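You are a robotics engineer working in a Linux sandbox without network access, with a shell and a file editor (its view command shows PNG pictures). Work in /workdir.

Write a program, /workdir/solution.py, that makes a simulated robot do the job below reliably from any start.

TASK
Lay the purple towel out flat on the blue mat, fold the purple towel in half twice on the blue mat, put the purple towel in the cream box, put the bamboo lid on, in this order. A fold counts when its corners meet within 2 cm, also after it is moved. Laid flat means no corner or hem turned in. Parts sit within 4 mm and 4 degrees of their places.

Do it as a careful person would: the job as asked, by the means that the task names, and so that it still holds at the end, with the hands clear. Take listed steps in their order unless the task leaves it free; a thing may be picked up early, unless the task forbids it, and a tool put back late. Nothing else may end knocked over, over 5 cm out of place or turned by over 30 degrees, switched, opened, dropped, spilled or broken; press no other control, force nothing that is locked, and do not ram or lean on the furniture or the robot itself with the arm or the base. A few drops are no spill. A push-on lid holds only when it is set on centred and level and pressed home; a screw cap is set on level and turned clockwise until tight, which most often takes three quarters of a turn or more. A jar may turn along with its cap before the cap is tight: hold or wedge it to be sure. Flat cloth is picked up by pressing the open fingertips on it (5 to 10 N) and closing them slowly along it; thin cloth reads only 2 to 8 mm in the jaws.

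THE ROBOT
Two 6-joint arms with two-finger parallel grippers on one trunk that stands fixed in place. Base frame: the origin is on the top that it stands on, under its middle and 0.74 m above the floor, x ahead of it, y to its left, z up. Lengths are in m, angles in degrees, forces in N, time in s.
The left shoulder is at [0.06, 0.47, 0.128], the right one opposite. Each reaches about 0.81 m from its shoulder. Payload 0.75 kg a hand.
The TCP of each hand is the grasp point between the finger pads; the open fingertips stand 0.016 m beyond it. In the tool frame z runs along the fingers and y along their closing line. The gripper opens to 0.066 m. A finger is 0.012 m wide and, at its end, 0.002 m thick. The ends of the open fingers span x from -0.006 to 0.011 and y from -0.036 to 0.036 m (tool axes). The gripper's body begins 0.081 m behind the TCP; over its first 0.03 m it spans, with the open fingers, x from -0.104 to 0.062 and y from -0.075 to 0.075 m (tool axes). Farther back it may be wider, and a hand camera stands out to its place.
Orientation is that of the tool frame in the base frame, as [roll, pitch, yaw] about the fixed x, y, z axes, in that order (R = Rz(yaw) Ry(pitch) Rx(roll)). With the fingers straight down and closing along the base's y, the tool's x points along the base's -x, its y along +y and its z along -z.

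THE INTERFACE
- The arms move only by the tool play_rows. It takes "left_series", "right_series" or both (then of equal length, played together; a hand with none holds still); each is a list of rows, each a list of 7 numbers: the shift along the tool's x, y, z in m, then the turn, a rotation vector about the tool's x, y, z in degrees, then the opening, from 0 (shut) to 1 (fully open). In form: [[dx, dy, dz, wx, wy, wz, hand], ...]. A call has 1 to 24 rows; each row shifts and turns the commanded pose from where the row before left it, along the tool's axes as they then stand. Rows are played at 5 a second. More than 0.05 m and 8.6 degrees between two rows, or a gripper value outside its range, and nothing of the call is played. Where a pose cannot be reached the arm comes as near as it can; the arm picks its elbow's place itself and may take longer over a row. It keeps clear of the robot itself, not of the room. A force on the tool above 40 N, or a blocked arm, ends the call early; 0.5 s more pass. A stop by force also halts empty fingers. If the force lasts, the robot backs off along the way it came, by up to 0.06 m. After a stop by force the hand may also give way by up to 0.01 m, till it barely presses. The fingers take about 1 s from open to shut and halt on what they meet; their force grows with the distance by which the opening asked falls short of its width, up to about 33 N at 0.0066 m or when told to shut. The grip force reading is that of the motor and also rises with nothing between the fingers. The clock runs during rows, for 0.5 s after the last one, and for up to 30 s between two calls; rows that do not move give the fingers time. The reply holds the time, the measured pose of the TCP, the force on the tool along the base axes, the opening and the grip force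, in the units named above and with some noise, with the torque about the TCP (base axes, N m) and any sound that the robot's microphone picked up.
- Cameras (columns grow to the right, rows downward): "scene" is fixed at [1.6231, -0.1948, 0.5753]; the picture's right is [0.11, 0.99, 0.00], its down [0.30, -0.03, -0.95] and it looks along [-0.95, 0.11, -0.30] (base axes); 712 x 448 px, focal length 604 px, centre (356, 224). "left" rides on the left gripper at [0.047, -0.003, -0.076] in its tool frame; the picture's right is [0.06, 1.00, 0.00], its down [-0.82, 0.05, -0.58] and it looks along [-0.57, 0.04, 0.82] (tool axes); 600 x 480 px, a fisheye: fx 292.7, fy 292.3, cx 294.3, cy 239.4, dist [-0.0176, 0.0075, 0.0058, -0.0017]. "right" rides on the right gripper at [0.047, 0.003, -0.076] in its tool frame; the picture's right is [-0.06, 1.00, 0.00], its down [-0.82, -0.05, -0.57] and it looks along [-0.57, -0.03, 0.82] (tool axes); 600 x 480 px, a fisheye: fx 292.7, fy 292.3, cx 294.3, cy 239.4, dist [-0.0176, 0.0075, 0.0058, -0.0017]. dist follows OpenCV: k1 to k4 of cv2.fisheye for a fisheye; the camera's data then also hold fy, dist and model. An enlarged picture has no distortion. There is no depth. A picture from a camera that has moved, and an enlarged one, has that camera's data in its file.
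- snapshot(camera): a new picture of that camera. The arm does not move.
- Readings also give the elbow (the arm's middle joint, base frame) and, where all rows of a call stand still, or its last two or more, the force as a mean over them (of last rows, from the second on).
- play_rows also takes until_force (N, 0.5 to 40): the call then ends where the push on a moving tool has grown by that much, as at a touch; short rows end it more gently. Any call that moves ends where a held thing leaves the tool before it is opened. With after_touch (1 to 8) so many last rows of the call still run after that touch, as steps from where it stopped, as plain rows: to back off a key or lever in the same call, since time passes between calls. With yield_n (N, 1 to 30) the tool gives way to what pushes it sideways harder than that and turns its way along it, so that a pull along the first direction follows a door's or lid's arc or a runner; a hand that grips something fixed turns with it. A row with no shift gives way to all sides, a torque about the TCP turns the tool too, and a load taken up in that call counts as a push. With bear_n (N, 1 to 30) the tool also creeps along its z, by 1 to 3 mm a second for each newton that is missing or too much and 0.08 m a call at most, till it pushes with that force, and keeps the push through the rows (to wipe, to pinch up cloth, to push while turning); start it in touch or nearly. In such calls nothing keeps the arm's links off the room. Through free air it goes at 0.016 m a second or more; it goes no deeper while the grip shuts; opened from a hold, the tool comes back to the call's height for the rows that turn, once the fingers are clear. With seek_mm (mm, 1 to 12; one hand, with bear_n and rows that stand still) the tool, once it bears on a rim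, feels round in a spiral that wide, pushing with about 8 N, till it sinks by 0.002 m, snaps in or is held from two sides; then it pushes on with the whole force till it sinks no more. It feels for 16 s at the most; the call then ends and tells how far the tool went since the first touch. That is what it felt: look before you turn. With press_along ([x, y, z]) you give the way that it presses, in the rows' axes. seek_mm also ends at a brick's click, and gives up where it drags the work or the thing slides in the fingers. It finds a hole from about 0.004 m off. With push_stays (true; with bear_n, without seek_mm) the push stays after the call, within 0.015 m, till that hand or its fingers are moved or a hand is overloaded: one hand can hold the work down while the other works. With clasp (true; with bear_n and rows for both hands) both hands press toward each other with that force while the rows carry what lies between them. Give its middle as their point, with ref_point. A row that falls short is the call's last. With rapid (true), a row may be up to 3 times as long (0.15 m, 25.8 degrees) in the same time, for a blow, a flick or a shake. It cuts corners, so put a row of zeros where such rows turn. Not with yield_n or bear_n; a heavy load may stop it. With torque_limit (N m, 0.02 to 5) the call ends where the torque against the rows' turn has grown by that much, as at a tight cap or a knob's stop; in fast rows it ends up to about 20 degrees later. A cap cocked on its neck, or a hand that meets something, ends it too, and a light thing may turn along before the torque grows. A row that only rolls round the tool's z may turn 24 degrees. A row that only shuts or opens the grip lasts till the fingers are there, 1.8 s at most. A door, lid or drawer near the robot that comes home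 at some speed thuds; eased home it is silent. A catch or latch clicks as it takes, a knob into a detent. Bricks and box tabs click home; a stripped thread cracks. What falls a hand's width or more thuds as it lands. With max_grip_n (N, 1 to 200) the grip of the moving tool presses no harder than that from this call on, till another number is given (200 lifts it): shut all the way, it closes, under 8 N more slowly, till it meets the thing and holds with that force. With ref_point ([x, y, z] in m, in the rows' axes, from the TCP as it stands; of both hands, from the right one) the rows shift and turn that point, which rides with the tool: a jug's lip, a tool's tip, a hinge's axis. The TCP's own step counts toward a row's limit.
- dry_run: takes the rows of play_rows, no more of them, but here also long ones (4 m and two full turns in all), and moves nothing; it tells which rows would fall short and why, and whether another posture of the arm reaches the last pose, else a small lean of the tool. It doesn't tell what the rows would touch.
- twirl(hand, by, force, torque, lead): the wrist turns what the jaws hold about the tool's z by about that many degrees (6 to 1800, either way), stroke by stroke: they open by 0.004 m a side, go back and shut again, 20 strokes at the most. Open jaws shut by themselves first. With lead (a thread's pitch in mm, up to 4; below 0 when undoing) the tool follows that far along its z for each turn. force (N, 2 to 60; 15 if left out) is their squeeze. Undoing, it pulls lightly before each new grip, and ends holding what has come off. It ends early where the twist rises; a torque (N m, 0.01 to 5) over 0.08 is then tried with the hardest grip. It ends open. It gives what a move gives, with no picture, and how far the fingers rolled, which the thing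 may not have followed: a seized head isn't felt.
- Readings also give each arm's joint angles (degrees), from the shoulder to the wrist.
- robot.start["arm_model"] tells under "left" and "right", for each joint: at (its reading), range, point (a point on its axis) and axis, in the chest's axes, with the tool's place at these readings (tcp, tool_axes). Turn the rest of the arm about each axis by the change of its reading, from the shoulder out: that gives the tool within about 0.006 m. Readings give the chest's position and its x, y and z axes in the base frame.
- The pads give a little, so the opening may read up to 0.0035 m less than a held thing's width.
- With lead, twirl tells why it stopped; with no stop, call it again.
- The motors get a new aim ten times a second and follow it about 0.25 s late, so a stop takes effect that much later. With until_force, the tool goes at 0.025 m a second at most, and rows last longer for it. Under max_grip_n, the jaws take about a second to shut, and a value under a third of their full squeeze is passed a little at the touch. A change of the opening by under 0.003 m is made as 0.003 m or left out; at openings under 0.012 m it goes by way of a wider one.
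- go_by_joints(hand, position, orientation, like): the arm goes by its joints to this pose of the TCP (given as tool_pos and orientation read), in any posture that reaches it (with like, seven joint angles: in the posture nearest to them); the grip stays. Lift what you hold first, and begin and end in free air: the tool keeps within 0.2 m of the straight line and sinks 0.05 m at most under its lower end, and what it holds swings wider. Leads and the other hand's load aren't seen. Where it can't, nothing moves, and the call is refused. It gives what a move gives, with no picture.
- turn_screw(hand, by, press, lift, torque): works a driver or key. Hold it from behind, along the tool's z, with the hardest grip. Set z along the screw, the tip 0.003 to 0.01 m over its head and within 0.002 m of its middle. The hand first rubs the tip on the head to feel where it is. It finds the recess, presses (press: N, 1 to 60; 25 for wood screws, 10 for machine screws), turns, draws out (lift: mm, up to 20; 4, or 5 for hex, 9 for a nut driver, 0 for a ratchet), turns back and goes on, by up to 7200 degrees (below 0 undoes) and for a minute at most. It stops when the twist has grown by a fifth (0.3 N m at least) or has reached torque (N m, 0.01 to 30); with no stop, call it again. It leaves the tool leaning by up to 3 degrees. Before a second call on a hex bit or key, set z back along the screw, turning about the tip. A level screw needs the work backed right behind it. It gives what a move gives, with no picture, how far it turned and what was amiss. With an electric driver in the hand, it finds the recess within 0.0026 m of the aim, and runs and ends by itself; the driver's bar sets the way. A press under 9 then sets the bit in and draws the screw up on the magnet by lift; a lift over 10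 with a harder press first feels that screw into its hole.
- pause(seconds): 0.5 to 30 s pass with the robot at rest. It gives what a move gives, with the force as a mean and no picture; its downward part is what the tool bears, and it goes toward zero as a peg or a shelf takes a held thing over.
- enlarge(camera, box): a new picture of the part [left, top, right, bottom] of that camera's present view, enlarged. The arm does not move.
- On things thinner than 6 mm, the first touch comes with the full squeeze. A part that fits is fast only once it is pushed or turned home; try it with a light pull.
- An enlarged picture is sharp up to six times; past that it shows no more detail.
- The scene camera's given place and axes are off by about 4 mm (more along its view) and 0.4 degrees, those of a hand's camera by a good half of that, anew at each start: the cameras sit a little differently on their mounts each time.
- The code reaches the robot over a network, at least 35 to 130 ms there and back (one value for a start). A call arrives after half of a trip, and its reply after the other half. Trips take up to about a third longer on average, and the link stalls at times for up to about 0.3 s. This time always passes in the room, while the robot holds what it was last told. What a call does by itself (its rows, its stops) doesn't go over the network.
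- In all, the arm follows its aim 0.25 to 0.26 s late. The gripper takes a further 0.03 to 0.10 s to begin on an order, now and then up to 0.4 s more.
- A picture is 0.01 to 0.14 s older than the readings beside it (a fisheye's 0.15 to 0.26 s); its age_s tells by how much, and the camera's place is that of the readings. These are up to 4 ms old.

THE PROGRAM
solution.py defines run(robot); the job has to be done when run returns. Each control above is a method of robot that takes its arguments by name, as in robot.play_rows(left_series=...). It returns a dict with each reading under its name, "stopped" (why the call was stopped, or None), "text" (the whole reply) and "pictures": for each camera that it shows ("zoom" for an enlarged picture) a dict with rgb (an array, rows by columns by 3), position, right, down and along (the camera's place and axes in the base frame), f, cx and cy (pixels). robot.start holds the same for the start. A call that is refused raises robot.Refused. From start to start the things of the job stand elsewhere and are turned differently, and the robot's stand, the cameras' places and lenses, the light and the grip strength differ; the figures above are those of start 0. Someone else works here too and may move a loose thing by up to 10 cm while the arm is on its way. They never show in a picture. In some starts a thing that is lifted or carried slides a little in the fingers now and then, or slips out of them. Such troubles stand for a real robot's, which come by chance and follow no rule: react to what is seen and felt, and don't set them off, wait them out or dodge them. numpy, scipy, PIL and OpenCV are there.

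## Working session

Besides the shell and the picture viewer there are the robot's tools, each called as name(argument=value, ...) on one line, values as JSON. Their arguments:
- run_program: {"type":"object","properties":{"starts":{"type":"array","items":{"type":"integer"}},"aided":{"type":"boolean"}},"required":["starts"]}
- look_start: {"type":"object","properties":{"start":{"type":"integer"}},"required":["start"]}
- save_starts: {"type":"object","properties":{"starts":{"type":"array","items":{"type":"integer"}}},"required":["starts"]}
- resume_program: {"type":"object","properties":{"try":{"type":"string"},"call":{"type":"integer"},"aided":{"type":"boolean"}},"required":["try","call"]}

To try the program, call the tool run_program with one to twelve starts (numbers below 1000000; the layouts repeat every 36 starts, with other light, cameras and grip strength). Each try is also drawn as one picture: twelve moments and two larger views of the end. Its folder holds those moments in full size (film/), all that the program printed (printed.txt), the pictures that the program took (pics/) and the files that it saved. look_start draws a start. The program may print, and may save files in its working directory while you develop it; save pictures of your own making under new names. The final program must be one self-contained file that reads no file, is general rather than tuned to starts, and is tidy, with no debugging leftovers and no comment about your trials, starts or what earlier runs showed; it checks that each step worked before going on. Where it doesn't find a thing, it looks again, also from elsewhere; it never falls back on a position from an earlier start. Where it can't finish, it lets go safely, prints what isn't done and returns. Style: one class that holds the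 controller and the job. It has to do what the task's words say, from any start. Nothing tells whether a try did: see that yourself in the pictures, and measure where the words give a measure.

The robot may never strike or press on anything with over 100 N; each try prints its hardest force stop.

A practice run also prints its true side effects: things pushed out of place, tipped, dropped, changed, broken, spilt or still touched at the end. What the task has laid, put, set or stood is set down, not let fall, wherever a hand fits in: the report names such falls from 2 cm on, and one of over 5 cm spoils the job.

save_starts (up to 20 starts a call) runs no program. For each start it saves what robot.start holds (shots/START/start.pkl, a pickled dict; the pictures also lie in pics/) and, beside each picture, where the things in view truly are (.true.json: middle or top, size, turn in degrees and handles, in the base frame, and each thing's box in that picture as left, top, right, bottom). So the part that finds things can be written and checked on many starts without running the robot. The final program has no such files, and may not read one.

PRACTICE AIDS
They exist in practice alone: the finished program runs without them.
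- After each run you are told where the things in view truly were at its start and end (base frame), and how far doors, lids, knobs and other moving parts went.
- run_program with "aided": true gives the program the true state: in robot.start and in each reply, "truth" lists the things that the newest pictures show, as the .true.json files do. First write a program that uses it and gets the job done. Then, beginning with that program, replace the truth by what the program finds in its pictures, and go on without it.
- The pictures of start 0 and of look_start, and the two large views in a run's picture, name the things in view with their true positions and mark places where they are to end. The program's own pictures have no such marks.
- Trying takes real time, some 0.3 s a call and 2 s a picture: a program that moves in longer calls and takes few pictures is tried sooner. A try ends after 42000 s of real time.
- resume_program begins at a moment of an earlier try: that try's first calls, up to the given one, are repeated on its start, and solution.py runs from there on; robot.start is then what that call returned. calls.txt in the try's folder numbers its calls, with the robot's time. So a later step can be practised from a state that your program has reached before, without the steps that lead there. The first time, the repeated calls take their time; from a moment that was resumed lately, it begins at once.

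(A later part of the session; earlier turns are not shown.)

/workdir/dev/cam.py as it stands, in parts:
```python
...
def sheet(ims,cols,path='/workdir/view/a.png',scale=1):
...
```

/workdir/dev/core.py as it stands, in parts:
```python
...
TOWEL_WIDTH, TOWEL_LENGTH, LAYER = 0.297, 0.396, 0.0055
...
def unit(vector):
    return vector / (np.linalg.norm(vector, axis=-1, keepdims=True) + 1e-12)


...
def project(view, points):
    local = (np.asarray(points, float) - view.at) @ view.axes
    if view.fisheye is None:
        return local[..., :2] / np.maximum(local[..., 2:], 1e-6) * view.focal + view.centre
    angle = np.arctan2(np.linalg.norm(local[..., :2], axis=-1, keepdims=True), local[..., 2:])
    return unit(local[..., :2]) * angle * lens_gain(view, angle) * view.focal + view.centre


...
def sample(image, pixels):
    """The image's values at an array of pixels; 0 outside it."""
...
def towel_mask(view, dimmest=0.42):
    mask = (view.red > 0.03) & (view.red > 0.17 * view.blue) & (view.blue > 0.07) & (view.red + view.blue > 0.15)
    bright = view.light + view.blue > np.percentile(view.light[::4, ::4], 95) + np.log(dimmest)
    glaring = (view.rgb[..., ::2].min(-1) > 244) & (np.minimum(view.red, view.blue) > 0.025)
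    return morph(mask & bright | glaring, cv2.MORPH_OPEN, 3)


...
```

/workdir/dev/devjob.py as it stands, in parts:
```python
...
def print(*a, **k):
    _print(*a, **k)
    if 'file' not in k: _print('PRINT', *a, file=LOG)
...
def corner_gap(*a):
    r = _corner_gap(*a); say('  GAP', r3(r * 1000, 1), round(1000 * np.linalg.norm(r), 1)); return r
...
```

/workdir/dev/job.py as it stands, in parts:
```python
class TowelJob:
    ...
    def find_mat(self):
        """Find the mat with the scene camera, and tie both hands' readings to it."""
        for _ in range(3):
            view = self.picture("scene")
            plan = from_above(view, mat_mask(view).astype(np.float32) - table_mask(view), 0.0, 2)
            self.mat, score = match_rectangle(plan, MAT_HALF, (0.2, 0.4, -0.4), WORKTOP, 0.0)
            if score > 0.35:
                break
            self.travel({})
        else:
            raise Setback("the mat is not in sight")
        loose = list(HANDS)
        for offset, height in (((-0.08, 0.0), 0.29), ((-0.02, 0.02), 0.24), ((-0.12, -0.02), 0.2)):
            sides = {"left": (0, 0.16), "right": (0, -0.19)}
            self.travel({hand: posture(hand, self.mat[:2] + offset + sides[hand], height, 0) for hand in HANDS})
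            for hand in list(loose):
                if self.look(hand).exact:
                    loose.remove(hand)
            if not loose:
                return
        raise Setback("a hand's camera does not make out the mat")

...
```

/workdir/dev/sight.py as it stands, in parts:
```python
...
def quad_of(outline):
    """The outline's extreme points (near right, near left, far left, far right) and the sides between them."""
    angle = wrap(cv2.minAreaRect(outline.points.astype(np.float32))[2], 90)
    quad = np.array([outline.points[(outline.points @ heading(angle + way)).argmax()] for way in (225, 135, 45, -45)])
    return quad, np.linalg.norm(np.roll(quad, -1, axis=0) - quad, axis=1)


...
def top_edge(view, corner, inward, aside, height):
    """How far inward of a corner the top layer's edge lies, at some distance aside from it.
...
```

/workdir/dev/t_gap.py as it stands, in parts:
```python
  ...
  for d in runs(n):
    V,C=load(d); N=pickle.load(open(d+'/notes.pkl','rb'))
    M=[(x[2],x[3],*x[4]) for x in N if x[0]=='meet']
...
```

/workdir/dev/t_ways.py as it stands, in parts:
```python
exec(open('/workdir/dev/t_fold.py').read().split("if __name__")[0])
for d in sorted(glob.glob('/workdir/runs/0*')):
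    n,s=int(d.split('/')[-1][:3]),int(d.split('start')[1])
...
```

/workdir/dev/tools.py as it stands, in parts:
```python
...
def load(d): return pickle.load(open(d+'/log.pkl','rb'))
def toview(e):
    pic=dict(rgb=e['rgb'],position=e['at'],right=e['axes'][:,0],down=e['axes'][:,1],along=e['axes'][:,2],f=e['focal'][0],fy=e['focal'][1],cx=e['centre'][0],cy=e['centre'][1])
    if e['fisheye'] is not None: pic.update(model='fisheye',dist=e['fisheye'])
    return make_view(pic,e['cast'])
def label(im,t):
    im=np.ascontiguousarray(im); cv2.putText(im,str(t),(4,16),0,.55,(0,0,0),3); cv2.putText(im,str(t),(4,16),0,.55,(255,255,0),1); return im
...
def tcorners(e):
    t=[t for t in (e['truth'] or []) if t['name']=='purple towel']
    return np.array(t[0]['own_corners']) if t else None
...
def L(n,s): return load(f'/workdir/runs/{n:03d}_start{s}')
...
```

View /workdir/view/a.png

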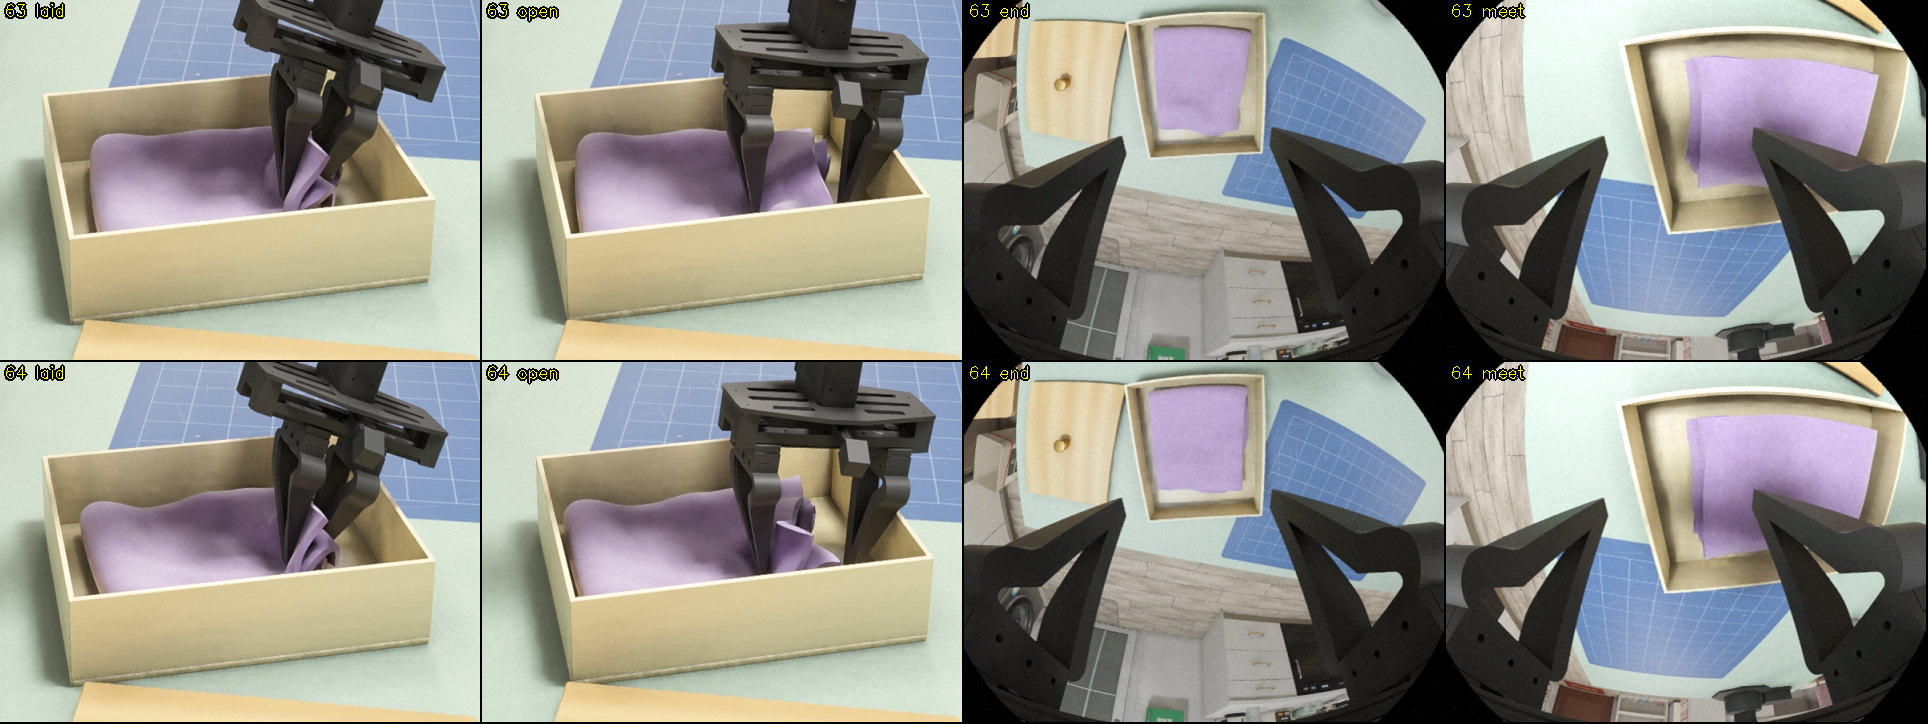

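```bash
cd /workdir/dev; python t_fold.py 59 fold_along | cut -c1-150; grep -l FOLD_INSET *.py; grep -h "FOLD_INSET, \|FOLD_INSET =" core*.py; python - <<'EOF'
exec(open('/workdir/dev/tools.py').read())
ims=[]
for n,s in ((59,40),(53,38),(51,15),(59,42),(59,43),(59,41)):
    V,C=L(n,s); I=[i for i,e in enumerate(V) if e['step']=='fold_along']; i=I[1]
    k=next(k for k in range(i,len(V)) if V[k]['name']=='right' and V[k]['step']=='' )
    ims+= [label(V[i]['rgb'][100:400,100:500].copy(),f'{n}/{s}'),label(V[k]['rgb'][30:330,150:550].copy(),f'{n}/{s}')]
sheet(ims,4)
EOF
```

```text
-- 59 40 fold_along 104
105 l[293, 260, 64] o46.1 r[272, -360, 236] o46.1 [[218 -130 18] [240 263 12] [243 280 3] [215 -117 5]]
108 l[296, 263, 23] o46.1 [[218 -130 18] [240 263 12] [243 280 3] [215 -117 5]]
109 l[298, 264, 7] o46.1 [[218 -130 18] [240 263 12] [243 280 3] [215 -117 5]]
110 l[299, 261, 4] o6.5 [[216 -115 19] [253 274 23] [262 274 13] [213 -103 5]]
111 l[293, 269, 36] o4.9 [[216 -106 18] [245 274 59] [252 276 49] [213 -96 5]]
112 l[299, 288, 44] o4.8 [[212 -83 18] [249 295 61] [256 304 47] [210 -74 5]]
113 l[289, 89, 130] o4.8 [[212 -82 18] [239 90 148] [249 103 140] [210 -73 5]]
116 l[266, -43, 52] o4.8 [[212 -83 17] [217 -49 69] [228 -31 65] [210 -73 5]]
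117 l[268, -49, 29] o4.8 [[210 -82 14] [221 -61 47] [231 -41 45] [210 -73 5]]
118 l[267, -52, 24] o4.8 [[210 -82 15] [221 -65 42] [232 -44 41] [210 -73 5]]
119 l[265, -69, 18] o39.8 [[209 -83 13] [210 -76 18] [228 -62 34] [209 -73 5]]
120 l[265, -83, 75] o39.6 [[209 -82 10] [208 -76 16] [220 -66 25] [209 -73 4]]
-- 59 41 fold_along 139
140 l[258, 301, 65] o45.9 r[274, -353, 230] o45.9 [[197 -84 19] [204 311 16] [206 322 4] [199 -74 9]]
143 l[258, 307, 22] o45.9 [[197 -84 19] [204 311 16] [206 322 4] [199 -74 9]]
144 l[258, 306, 9] o45.9 [[197 -84 19] [204 311 16] [206 322 4] [199 -74 9]]
145 l[260, 302, 3] o7.4 [[194 -68 20] [213 313 34] [219 330 14] [197 -59 10]]
146 l[253, 312, 41] o6.2 [[195 -53 20] [204 313 72] [209 336 50] [197 -45 10]]
147 l[260, 98, 126] o6.2 [[195 -53 20] [212 85 154] [219 122 136] [197 -44 10]]
150 l[248, -15, 55] o6.2 [[195 -53 20] [198 -25 81] [208 10 67] [197 -44 10]]
151 l[249, -25, 31] o6.2 [[195 -53 20] [201 -38 58] [208 -1 42] [197 -44 10]]
152 l[248, -22, 25] o6.2 [[194 -52 20] [201 -39 52] [204 0 35] [197 -44 10]]
153 l[243, -38, 17] o40.3 [[189 -52 14] [193 -59 26] [195 -52 36] [192 -44 7]]
154 l[242, -49, 66] o40.3 [[187 -51 9] [189 -60 14] [190 -54 24] [191 -43 3]]
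-- 59 42 fold_along 134
135 l[280, 253, 62] o45.8 r[278, -360, 228] o46.0 [[226 -139 21] [224 257 17] [226 270 4] [222 -129 7]]
138 l[276, 258, 26] o45.8 [[226 -139 21] [224 257 17] [226 270 4] [222 -129 7]]
139 l[277, 257, 21] o45.8 [[226 -139 21] [224 257 17] [226 270 4] [222 -129 7]]
140 l[281, 255, 10] o45.8 [[226 -139 21] [224 257 17] [226 270 4] [222 -129 7]]
141 l[283, 251, 5] o7.0 [[222 -123 20] [240 259 42] [247 269 17] [219 -114 7]]
142 l[273, 265, 38] o5.5 [[223 -105 20] [234 260 80] [234 279 55] [220 -98 7]]
143 l[280, 271, 44] o5.5 [[219 -96 20] [239 265 85] [243 286 61] [216 -88 7]]
144 l[283, 64, 127] o5.5 [[220 -96 20] [237 55 161] [251 82 143] [216 -88 7]]
147 l[273, -54, 50] o5.5 [[220 -96 20] [229 -67 85] [239 -39 70] [216 -88 7]]
148 l[271, -63, 30] o5.5 [[219 -96 20] [226 -78 64] [237 -50 51] [216 -88 7]]
149 l[268, -62, 26] o5.5 [[218 -95 18] [224 -76 60] [234 -49 47] [216 -87 7]]
150 l[266, -78, 16] o39.5 [[214 -95 14] [210 -102 22] [220 -90 33] [215 -88 7]]
151 l[271, -92, 77] o39.5 [[213 -95 9] [206 -102 13] [216 -93 24] [214 -87 3]]
-- 59 43 fold_along 130
131 l[285, 256, 64] o46.0 r[277, -354, 232] o45.9 [[230 -138 18] [229 258 17] [230 270 9] [226 -128 4]]
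134 l[284, 261, 24] o46.0 [[230 -138 18] [229 258 17] [230 270 9] [226 -128 4]]
135 l[286, 261, 9] o46.0 [[230 -138 18] [229 258 17] [230 270 9] [226 -128 4]]
136 l[288, 257, 5] o5.9 [[227 -121 18] [253 262 36] [243 260 11] [222 -111 4]]
137 l[279, 267, 40] o4.8 [[225 -107 18] [249 259 75] [234 272 45] [221 -100 4]]
138 l[287, 286, 42] o4.8 [[218 -87 17] [255 276 75] [243 292 43] [214 -79 4]]
139 l[289, 83, 126] o4.8 [[218 -86 18] [251 68 152] [248 92 128] [214 -78 4]]
142 l[272, -44, 54] o4.8 [[218 -86 18] [232 -61 79] [229 -38 59] [214 -78 4]]
143 l[270, -53, 30] o4.8 [[217 -86 17] [231 -70 55] [228 -46 38] [214 -78 4]]
144 l[268, -50, 23] o4.8 [[214 -83 15] [230 -69 48] [226 -45 34] [213 -77 4]]
145 l[268, -49, 22] o4.8 [[213 -82 15] [230 -68 48] [226 -44 34] [212 -76 4]]
146 l[264, -64, 17] o39.9 [[212 -86 10] [215 -88 30] [216 -76 36] [211 -78 4]]
147 l[268, -78, 79] o39.9 [[212 -86 9] [211 -91 14] [213 -81 25] [211 -78 3]]
core.py
core_v7.py
e2.py
job.py
job_v7.py
FOLD_INSET, STACK_INSET = 0.05, 0.06
FOLD_INSET, STACK_INSET = 0.05, 0.06Traceback (most recent call last):
  File "<stdin>", line 5, in <module>
StopIteration
```

View /workdir/view/a.png

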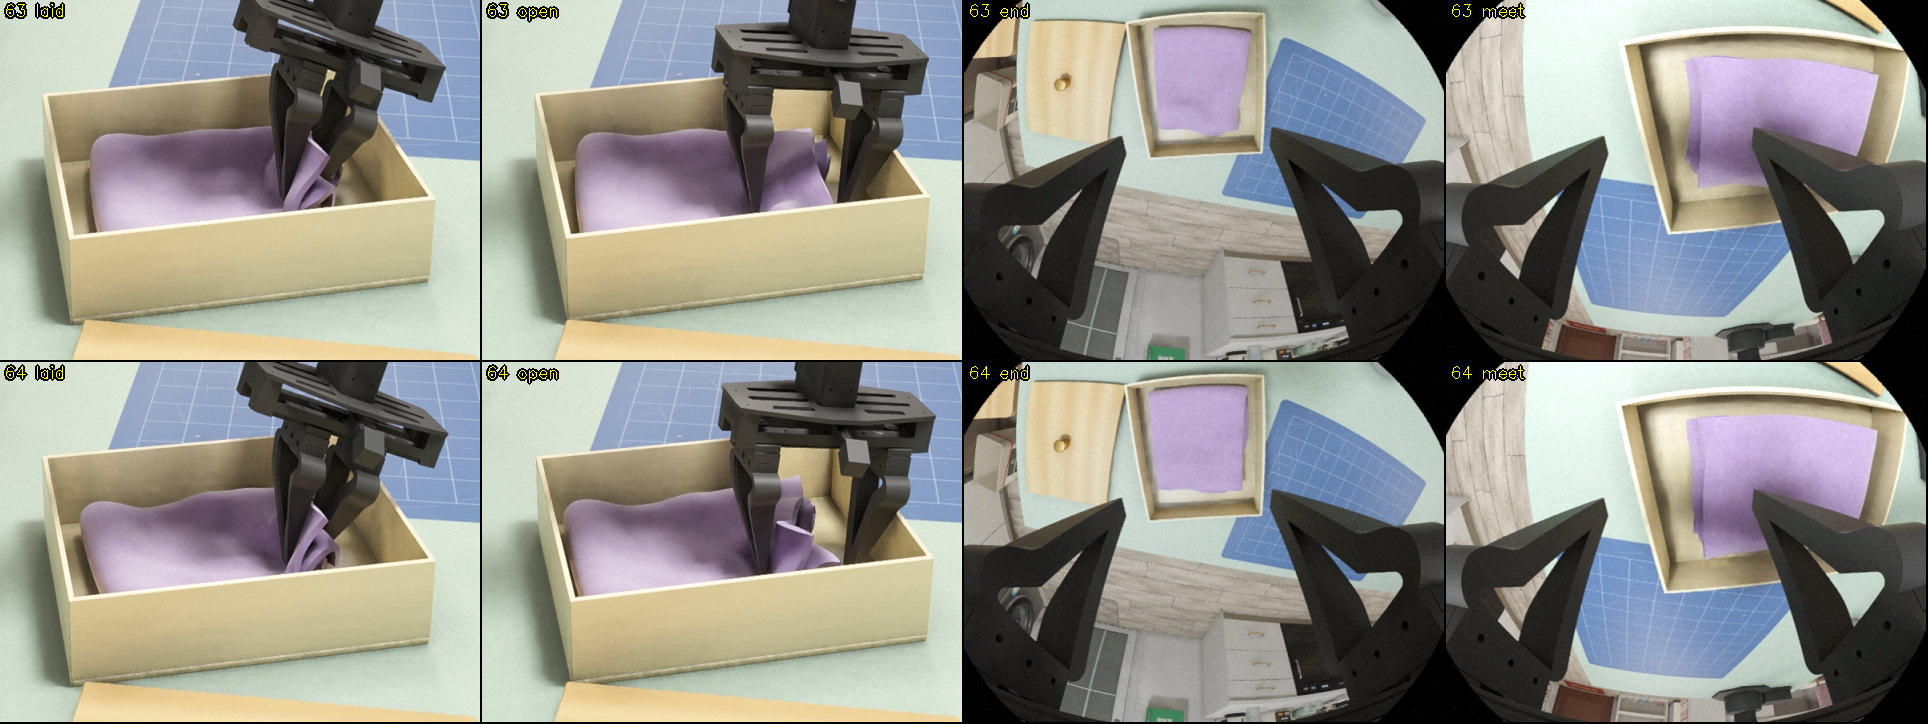

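```bash
cd /workdir/dev; cat t_gap.py; cat > t_gap2.py <<'EOF'
exec(open('/workdir/dev/tools.py').read())
f=lambda a: str((np.asarray(a)*1000).round().astype(int).tolist()).replace(', ',' ')
OUT=[]
for d in sorted(glob.glob('/workdir/runs/0*')):
    n,s=int(d.split('/')[-1][:3]),int(d.split('start')[1])
    if n<46 or not os.path.exists(d+'/notes.pkl'): continue
    N=[x for x in pickle.load(open(d+'/notes.pkl','rb')) if x[0]=='meet']
    if not N: continue
    V,C=load(d)
    for _,call,vi,towel,(idx,folds) in N:
        for k,(hand,index) in enumerate(idx.items()):
            if vi+k>=len(V) or V[vi+k]['name']!=hand: continue
            e=V[vi+k]; P=tcorners(e)
            if P is None: continue
            quad=quad_of(towel)[0]; sides=np.array(sorted(quad[[index-1,index-3]]-quad[index],key=np.linalg.norm)); ways=unit(sides)
            P=P[np.linalg.norm(P[:,:2]-quad[index],axis=1)<.08]; P=P[np.argsort(P[:,2])]
            OUT.append(dict(n=n,s=s,call=call,folds=folds,index=index,towel=towel,e={k:v for k,v in e.items() if k!='reading'},P=P,quad=quad,sides=sides))
pickle.dump(OUT,open('/workdir/dev/g.pkl','wb'))
for r in sorted(OUT,key=lambda r:(r['folds'],r['index'])):
    ways=unit(r['sides']); P=r['P']; top=LAYER*2**r['folds']
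    g=corner_gap(toview(r['e']),r['quad'][r['index']],ways,top)
    print(r['n'],r['s'],r['call'],'folds',r['folds'],'idx',r['index'],'len',f(np.linalg.norm(r['sides'],axis=1)),'gap',f(g),'true rel(short,long)',f((P[1:,:2]-P[0,:2])@ways.T),'z',f(P[:,2]),'spread',round(1000*np.linalg.norm(P[:,None,:2]-P[:,:2],axis=-1).max()))
EOF
python t_gap2.py
```

```text
exec(open('/workdir/dev/t_fold.py').read().split("if __name__")[0])
f=lambda a: str((np.asarray(a)*1000).round().astype(int).tolist()).replace(', ',' ')
for n in sys.argv[1:]:
  for d in runs(n):
    V,C=load(d); N=pickle.load(open(d+'/notes.pkl','rb'))
    M=[(x[2],x[3],*x[4]) for x in N if x[0]=='meet']
    if not M:
        for x in N:
            if x[4]==1: M.append((x[2]-2,x[3],{'left':1,'right':0},1))
            if x[4]==2: M.append((x[2]-1,x[3],{'right':0},2))
        for i,e in enumerate(V):
            if e['step']=='put_in_box' and e['name']=='right': M.append((i,outline_of([toview(V[i-2])],0.026),{'right':3},2))
    for i,towel,ind,folds in M:
        quad=quad_of(towel)[0]
        for k,(h,index) in enumerate(ind.items()):
            if i+k>=len(V) or V[i+k]['name']!=h: continue
            e=V[i+k]; sides=np.array(sorted(quad[[index-1,index-3]]-quad[index],key=np.linalg.norm)); w=unit(sides)
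            g=corner_gap(toview(e),quad[index],w,LAYER*2**folds); T=tcorners(e)
            hid=2*(np.linalg.norm(sides[folds-1])-EVEN_FOLDS[folds-1])-max(g[folds-1],0)
            if T is None: print(d[-11:],folds,index,f(g),f(hid)); continue
            T=T[np.linalg.norm(T[:,:2]-quad[index],axis=1)<0.08]; T=T[np.argsort(-T[:,2])]
            print(d[-11:],folds,index,'gap',f(g),f(np.linalg.norm(g)),'hidden',f(hid),'| true top-others',f((T[0,:2]-T[1:,:2])@w.T),'top gap',f(np.linalg.norm(T[0,:2]-T[1:,:2],axis=1).max()),'outer-bottom',f(((T[-1,:2]-T[:,:2])@w[folds-1]).max()),'spread',f(np.linalg.norm(T[:,None,:2]-T[:,:2],axis=-1).max()))
53 37 117 folds 1 idx 0 len [138 396] gap [-4 -3] true rel(short,long) [[0 -9]] z [3 18] spread 9
53 38 249 folds 1 idx 0 len [136 395] gap [2 -4] true rel(short,long) [[2 -8]] z [3 16] spread 8
53 39 246 folds 1 idx 0 len [136 395] gap [-8 -1] true rel(short,long) [[-1 -8]] z [3 19] spread 8
59 40 100 folds 1 idx 0 len [136 399] gap [-1 -6] true rel(short,long) [[3 -13]] z [5 18] spread 13
59 41 135 folds 1 idx 0 len [142 392] gap [-2 -4] true rel(short,long) [[-2 -10]] z [9 19] spread 10
59 42 130 folds 1 idx 0 len [132 397] gap [-1 -5] true rel(short,long) [[3 -10]] z [7 21] spread 11
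59 43 126 folds 1 idx 0 len [136 404] gap [-1 -6] true rel(short,long) [[3 -10]] z [4 18] spread 11
53 37 117 folds 1 idx 1 len [141 396] gap [-2 12] true rel(short,long) [[0 11]] z [3 16] spread 11
53 38 249 folds 1 idx 1 len [140 395] gap [-2 13] true rel(short,long) [[-1 12]] z [3 11] spread 12
53 39 246 folds 1 idx 1 len [140 395] gap [-6 13] true rel(short,long) [[0 11]] z [3 19] spread 11
59 40 100 folds 1 idx 1 len [140 399] gap [-1 15] true rel(short,long) [[-2 17]] z [3 12] spread 17
59 41 135 folds 1 idx 1 len [140 392] gap [-3 12] true rel(short,long) [[-2 11]] z [4 16] spread 11
59 42 130 folds 1 idx 1 len [140 397] gap [-3 14] true rel(short,long) [[-2 13]] z [4 17] spread 13
59 43 126 folds 1 idx 1 len [139 404] gap [-3 13] true rel(short,long) [[-1 12]] z [9 17] spread 12
53 37 145 folds 2 idx 0 len [144 192] gap [-2 6] true rel(short,long) [[-2 -8] [0 -13] [0 -7]] z [3 9 14 27] spread 13
53 38 277 folds 2 idx 0 len [148 189] gap [7 17] true rel(short,long) [[1 -6] [9 0] [17 12]] z [3 11 17 32] spread 23
53 39 275 folds 2 idx 0 len [138 189] gap [5 9] true rel(short,long) [[-4 -8] [-2 -9] [7 1]] z [3 10 16 30] spread 14
54 15 1 folds 2 idx 0 len [144 189] gap [7 17] true rel(short,long) [[-1 -6] [6 -11] [16 6]] z [4 10 16 25] spread 21
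54 15 9 folds 2 idx 0 len [144 189] gap [4 14] true rel(short,long) [[0 -6] [6 -11] [15 5]] z [4 10 16 24] spread 19
54 15 31 folds 2 idx 0 len [139 193] gap [5 19] true rel(short,long) [[-2 -6] [6 -11] [12 8]] z [4 10 16 26] spread 19
59 40 128 folds 2 idx 0 len [138 191] gap [3 20] true rel(short,long) [[1 -9] [-1 -3] [10 8]] z [4 10 16 25] spread 19
59 41 162 folds 2 idx 0 len [142 194] gap [-1 7] true rel(short,long) [[-4 -8] [-2 -17] [-1 -11]] z [3 9 14 24] spread 17
59 42 159 folds 2 idx 0 len [142 193] gap [3 11] true rel(short,long) [[-1 -8] [-8 -15] [2 -6]] z [3 9 13 24] spread 17
59 43 159 folds 2 idx 0 len [140 193] gap [-2 11] true rel(short,long) [[1 -8] [0 -13] [2 -3]] z [3 9 14 25] spread 13
53 37 175 folds 2 idx 3 len [141 180] gap [-2 21] true rel(short,long) [[-5 14] [-4 12] [-6 18]] z [8 13 19 29] spread 18
53 39 306 folds 2 idx 3 len [135 199] gap [-3 29] true rel(short,long) [[-3 -8] [-6 7] [-3 16]] z [8 17 19 29] spread 24
54 15 61 folds 2 idx 3 len [125 188] gap [7 35] true rel(short,long) [[-8 14] [0 7] [5 24]] z [8 13 18 40] spread 26
54 15 77 folds 2 idx 3 len [129 189] gap [3 29] true rel(short,long) [[-5 14] [2 8] [2 24]] z [9 14 18 30] spread 25
59 41 193 folds 2 idx 3 len [138 187] gap [-6 14] true rel(short,long) [[2 -9] [-8 -2] [-3 1]] z [8 13 18 27] spread 11
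59 42 190 folds 2 idx 3 len [138 179] gap [-8 16] true rel(short,long) [[12 -5] [22 -2] [-6 9]] z [8 11 15 24] spread 30
59 43 192 folds 2 idx 3 len [135 181] gap [1 13] true rel(short,long) [[-10 10] [-14 4] [-12 11]] z [8 16 19 36] spread 16
60 42 27 folds 2 idx 3 len [136 191] gap [4 -1] true rel(short,long) [[0 1] [-11 -3] [-10 9]] z [8 14 17 24] spread 14
61 42 27 folds 2 idx 3 len [135 179] gap [4 1] true rel(short,long) [[-1 -7] [-8 -12] [-10 -2]] z [9 11 13 32] spread 15
62 42 26 folds 2 idx 3 len [138 176] gap [-1 3] true rel(short,long) [[1 -8] [-9 -9] [-12 6]] z [8 9 12 32] spread 18
63 42 25 folds 2 idx 3 len [131 180] gap [-3 5] true rel(short,long) [[9 17] [7 12] [-3 6]] z [8 8 11 26] spread 20
64 42 25 folds 2 idx 3 len [138 175] gap [-5 5] true rel(short,long) [[-8 -13] [-1 -5] [-10 -6]] z [8 10 11 28] spread 16
```

```bash
cd /workdir/dev; cat > t_gap3.py <<'EOF'
exec(open('/workdir/dev/tools.py').read())
R=[r for r in pickle.load(open('/workdir/dev/g.pkl','rb')) if r['folds']==2]
ims=[]
for r in sorted(R,key=lambda r:r['index']):
    v=toview(r['e']); ways=unit(r['sides']); c=r['quad'][r['index']]; res=.0003
    a,b=np.meshgrid(np.arange(-.025,.075,res),np.arange(-.025,.065,res),indexing='ij')
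    pts=c+a[...,None]*ways[0]+b[...,None]*ways[1]; px=project(v,np.dstack([pts,np.full(a.shape,.022)]))
    im=sample(v.rgb,px); g=im[...,1]; m=sample(towel_mask(v),px)>.5; lo,hi=np.percentile(g[m],[1,99.5])
    im=np.clip((im-lo*.8)/(hi-lo*.8)*230,0,255).astype(np.uint8)
    top=[top_edge(v,c,ways[0],.04*ways[1],.022),top_edge(v,c,ways[1],.022*ways[0],.022)]
    q=lambda t:(int((t[1]+.025)/res),int((t[0]+.025)/res))
    cv2.drawMarker(im,q(top),(255,0,0),0,12,1)
    P=r['P']; T=(P[:,:2]-P[-1,:2])@ways.T
    ims.append(label(im,f"{r['n']}/{r['s']} "+' '.join(f'{1000*t[0]:.0f},{1000*t[1]:.0f}' for t in T[2::-1])))
sheet(ims,6)
EOF
python t_gap3.py
```

```text
(no output)
```

View /workdir/view/a.png

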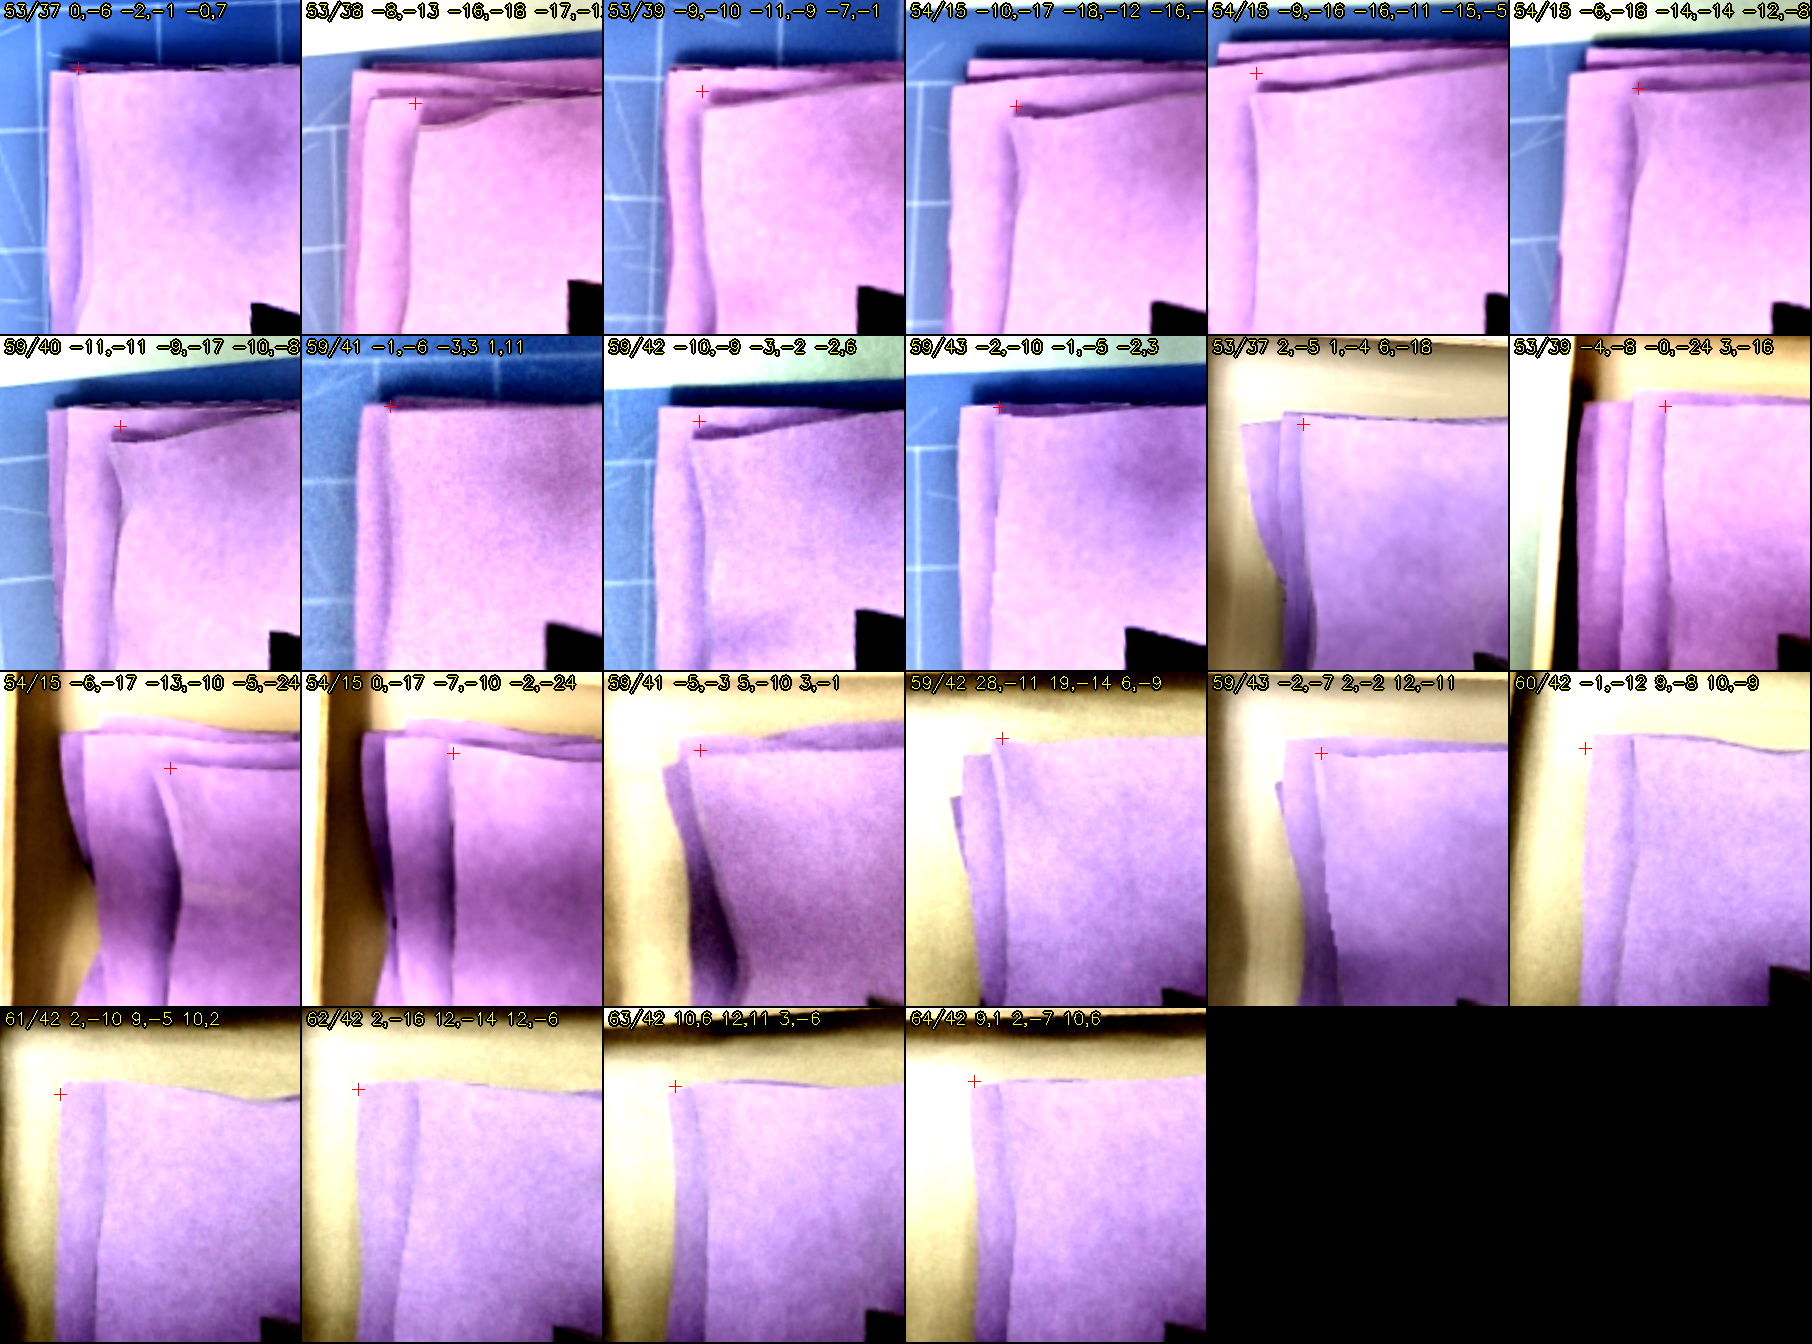

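```bash
cd /workdir/dev; cat > t_gap4.py <<'EOF'
exec(open('/workdir/dev/tools.py').read())
R=[r for r in pickle.load(open('/workdir/dev/g.pkl','rb'))]
def prof(view, corner, inward, aside, height, half, sig):
    depth, spread = np.arange(-0.02, 0.06, 0.0005), np.linspace(-half, half, 25)[:, None]
    steps = []
    for slant in np.linspace(-0.3, 0.3, 9):
        spots = corner + aside + spread[..., None] * unit(aside) + (depth + slant * spread)[..., None] * inward
        pixels = project(view, np.dstack([spots, np.full(spots.shape[:2], height)]))
        light = sample(view.light, pixels).mean(0)
        steps.append(gaussian_filter1d(light, sig, order=1) - gaussian_filter1d(median_filter(np.gradient(light), 25), 2))
    step = np.max(steps, axis=0)
    outline = depth[np.argmax(sample(towel_mask(view), pixels).mean(0) > 0.5)]
    ok=(step == maximum_filter1d(step, 9)) & (depth < outline + 0.045)&(depth>outline+.001)&(step>.002)
    return outline, [(round(1000*(d-outline)),round(1000*s,1)) for d,s in zip(depth[ok],step[ok])]
for r in sorted(R,key=lambda r:(r['folds'],r['index'])):
    v=toview(r['e']); ways=unit(r['sides']); c=r['quad'][r['index']]; h=LAYER*2**r['folds']
    print(r['n'],r['s'],r['folds'],r['index'],'long',*prof(v,c,ways[1],.022*ways[0],h,.012,2)[1],'| short',*prof(v,c,ways[0],.035*ways[1],h,.012,2)[1])
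EOF
python t_gap4.py | sed 's/np.float64//g; s/np.float32//g; s/[()]//g; s/, /:/g'
```

```text
53 37 1 0 long 22:2.1 25:2.4 | short 11:3.6 18:2.6 28:2.4 38:2.6
53 38 1 0 long 24:2.2 | short 5:53.5 42:2.1
53 39 1 0 long 41:2.4 | short 10:2.3 17:2.9 43:3.2
59 40 1 0 long 18:2.8 21:2.3 25:2.7 34:2.0 38:2.2 | short 4:55.1 13:2.0 21:2.1 29:4.1 39:2.7
59 41 1 0 long 18:2.2 35:3.1 | short 10:3.7 20:2.2 38:2.5
59 42 1 0 long 20:2.1 26:3.2 | short 11:3.2 17:2.7 27:3.1 33:2.4 39:2.5
59 43 1 0 long 18:2.1 35:2.5 38:2.4 | short 3:48.1 13:3.3 29:3.1 42:2.2
53 37 1 1 long 9:69.6 21:3.0 32:2.3 | short 3:68.8 31:2.4
53 38 1 1 long 9:59.7 43:2.1 | short 3:59.4 15:2.4 20:2.1
53 39 1 1 long 10:51.1 | short
59 40 1 1 long 12:67.4 | short 2:102.7 13:2.0 29:2.2 36:2.4
59 41 1 1 long 8:53.8 19:2.3 31:2.2 | short 2:73.9 15:2.7 30:2.4
59 42 1 1 long 11:74.9 | short
59 43 1 1 long 10:77.4 22:2.3 | short 13:2.2 28:2.6 31:2.2 44:2.3
53 37 2 0 long 9:15.4 | short 11:2.5
53 38 2 0 long 5:23.5 20:21.8 40:2.3 | short 8:17.8 14:44.0 20:6.5 33:2.1
53 39 2 0 long 2:40.0 12:37.7 | short 1:79.5 9:40.2 20:2.0 34:2.3 41:2.5
54 15 2 0 long 20:18.0 31:2.8 37:2.5 | short 4:47.1 15:51.9 25:2.2 30:2.1
54 15 2 0 long 10:32.7 22:2.8 29:2.8 | short 3:56.8 11:51.8 36:2.2
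54 15 2 0 long 21:28.1 | short 4:39.3 12:41.6 23:2.5
59 40 2 0 long 5:25.9 22:25.8 33:2.8 39:2.2 | short 8:39.5 19:4.0 24:2.2 35:2.1
59 41 2 0 long 10:14.4 35:2.3 38:2.5 | short 2:72.0 31:2.1
59 42 2 0 long 14:23.5 25:4.3 43:3.0 | short 5:48.5 25:2.4 28:2.3
59 43 2 0 long 12:23.1 23:2.3 39:2.1 | short 2:73.3 12:2.4 43:2.6
53 37 2 3 long 9:16.2 16:20.9 29:2.1 37:2.0 | short 2:21.6 12:2.3
53 39 2 3 long 15:31.0 27:26.8 39:2.3 | short 4:23.9 16:2.2 28:2.5
54 15 2 3 long 4:29.2 8:7.5 15:4.1 28:60.6 39:2.7 41:3.0 | short 5:34.7 13:24.1 23:2.5 35:3.7
54 15 2 3 long 2:89.1 22:64.3 34:2.8 41:2.4 | short 7:57.5
59 41 2 3 long 7:33.8 13:8.6 20:2.9 29:2.4 | short 7:41.8 30:2.0 37:2.3
59 42 2 3 long 3:18.5 14:19.8 26:3.2 44:2.2 | short 4:2.2 11:2.2
59 43 2 3 long 3:5.1 11:21.4 24:2.4 32:2.1 44:2.0 | short 5:26.8 16:2.8
60 42 2 3 long 5:6.7 15:10.0 40:2.3 | short 2:13.6 12:2.3
61 42 2 3 long 4:8.0 14:10.5 26:2.1 35:2.1 | short 3:4.3 12:2.2 24:2.7 44:2.4
62 42 2 3 long 4:4.3 8:2.9 17:10.4 | short 3:5.2
63 42 2 3 long 9:6.4 13:3.0 23:2.2 | short 2:11.5 11:2.9 44:2.5
64 42 2 3 long 3:3.9 10:5.8 15:3.5 34:2.3 | short 11:3.0
```

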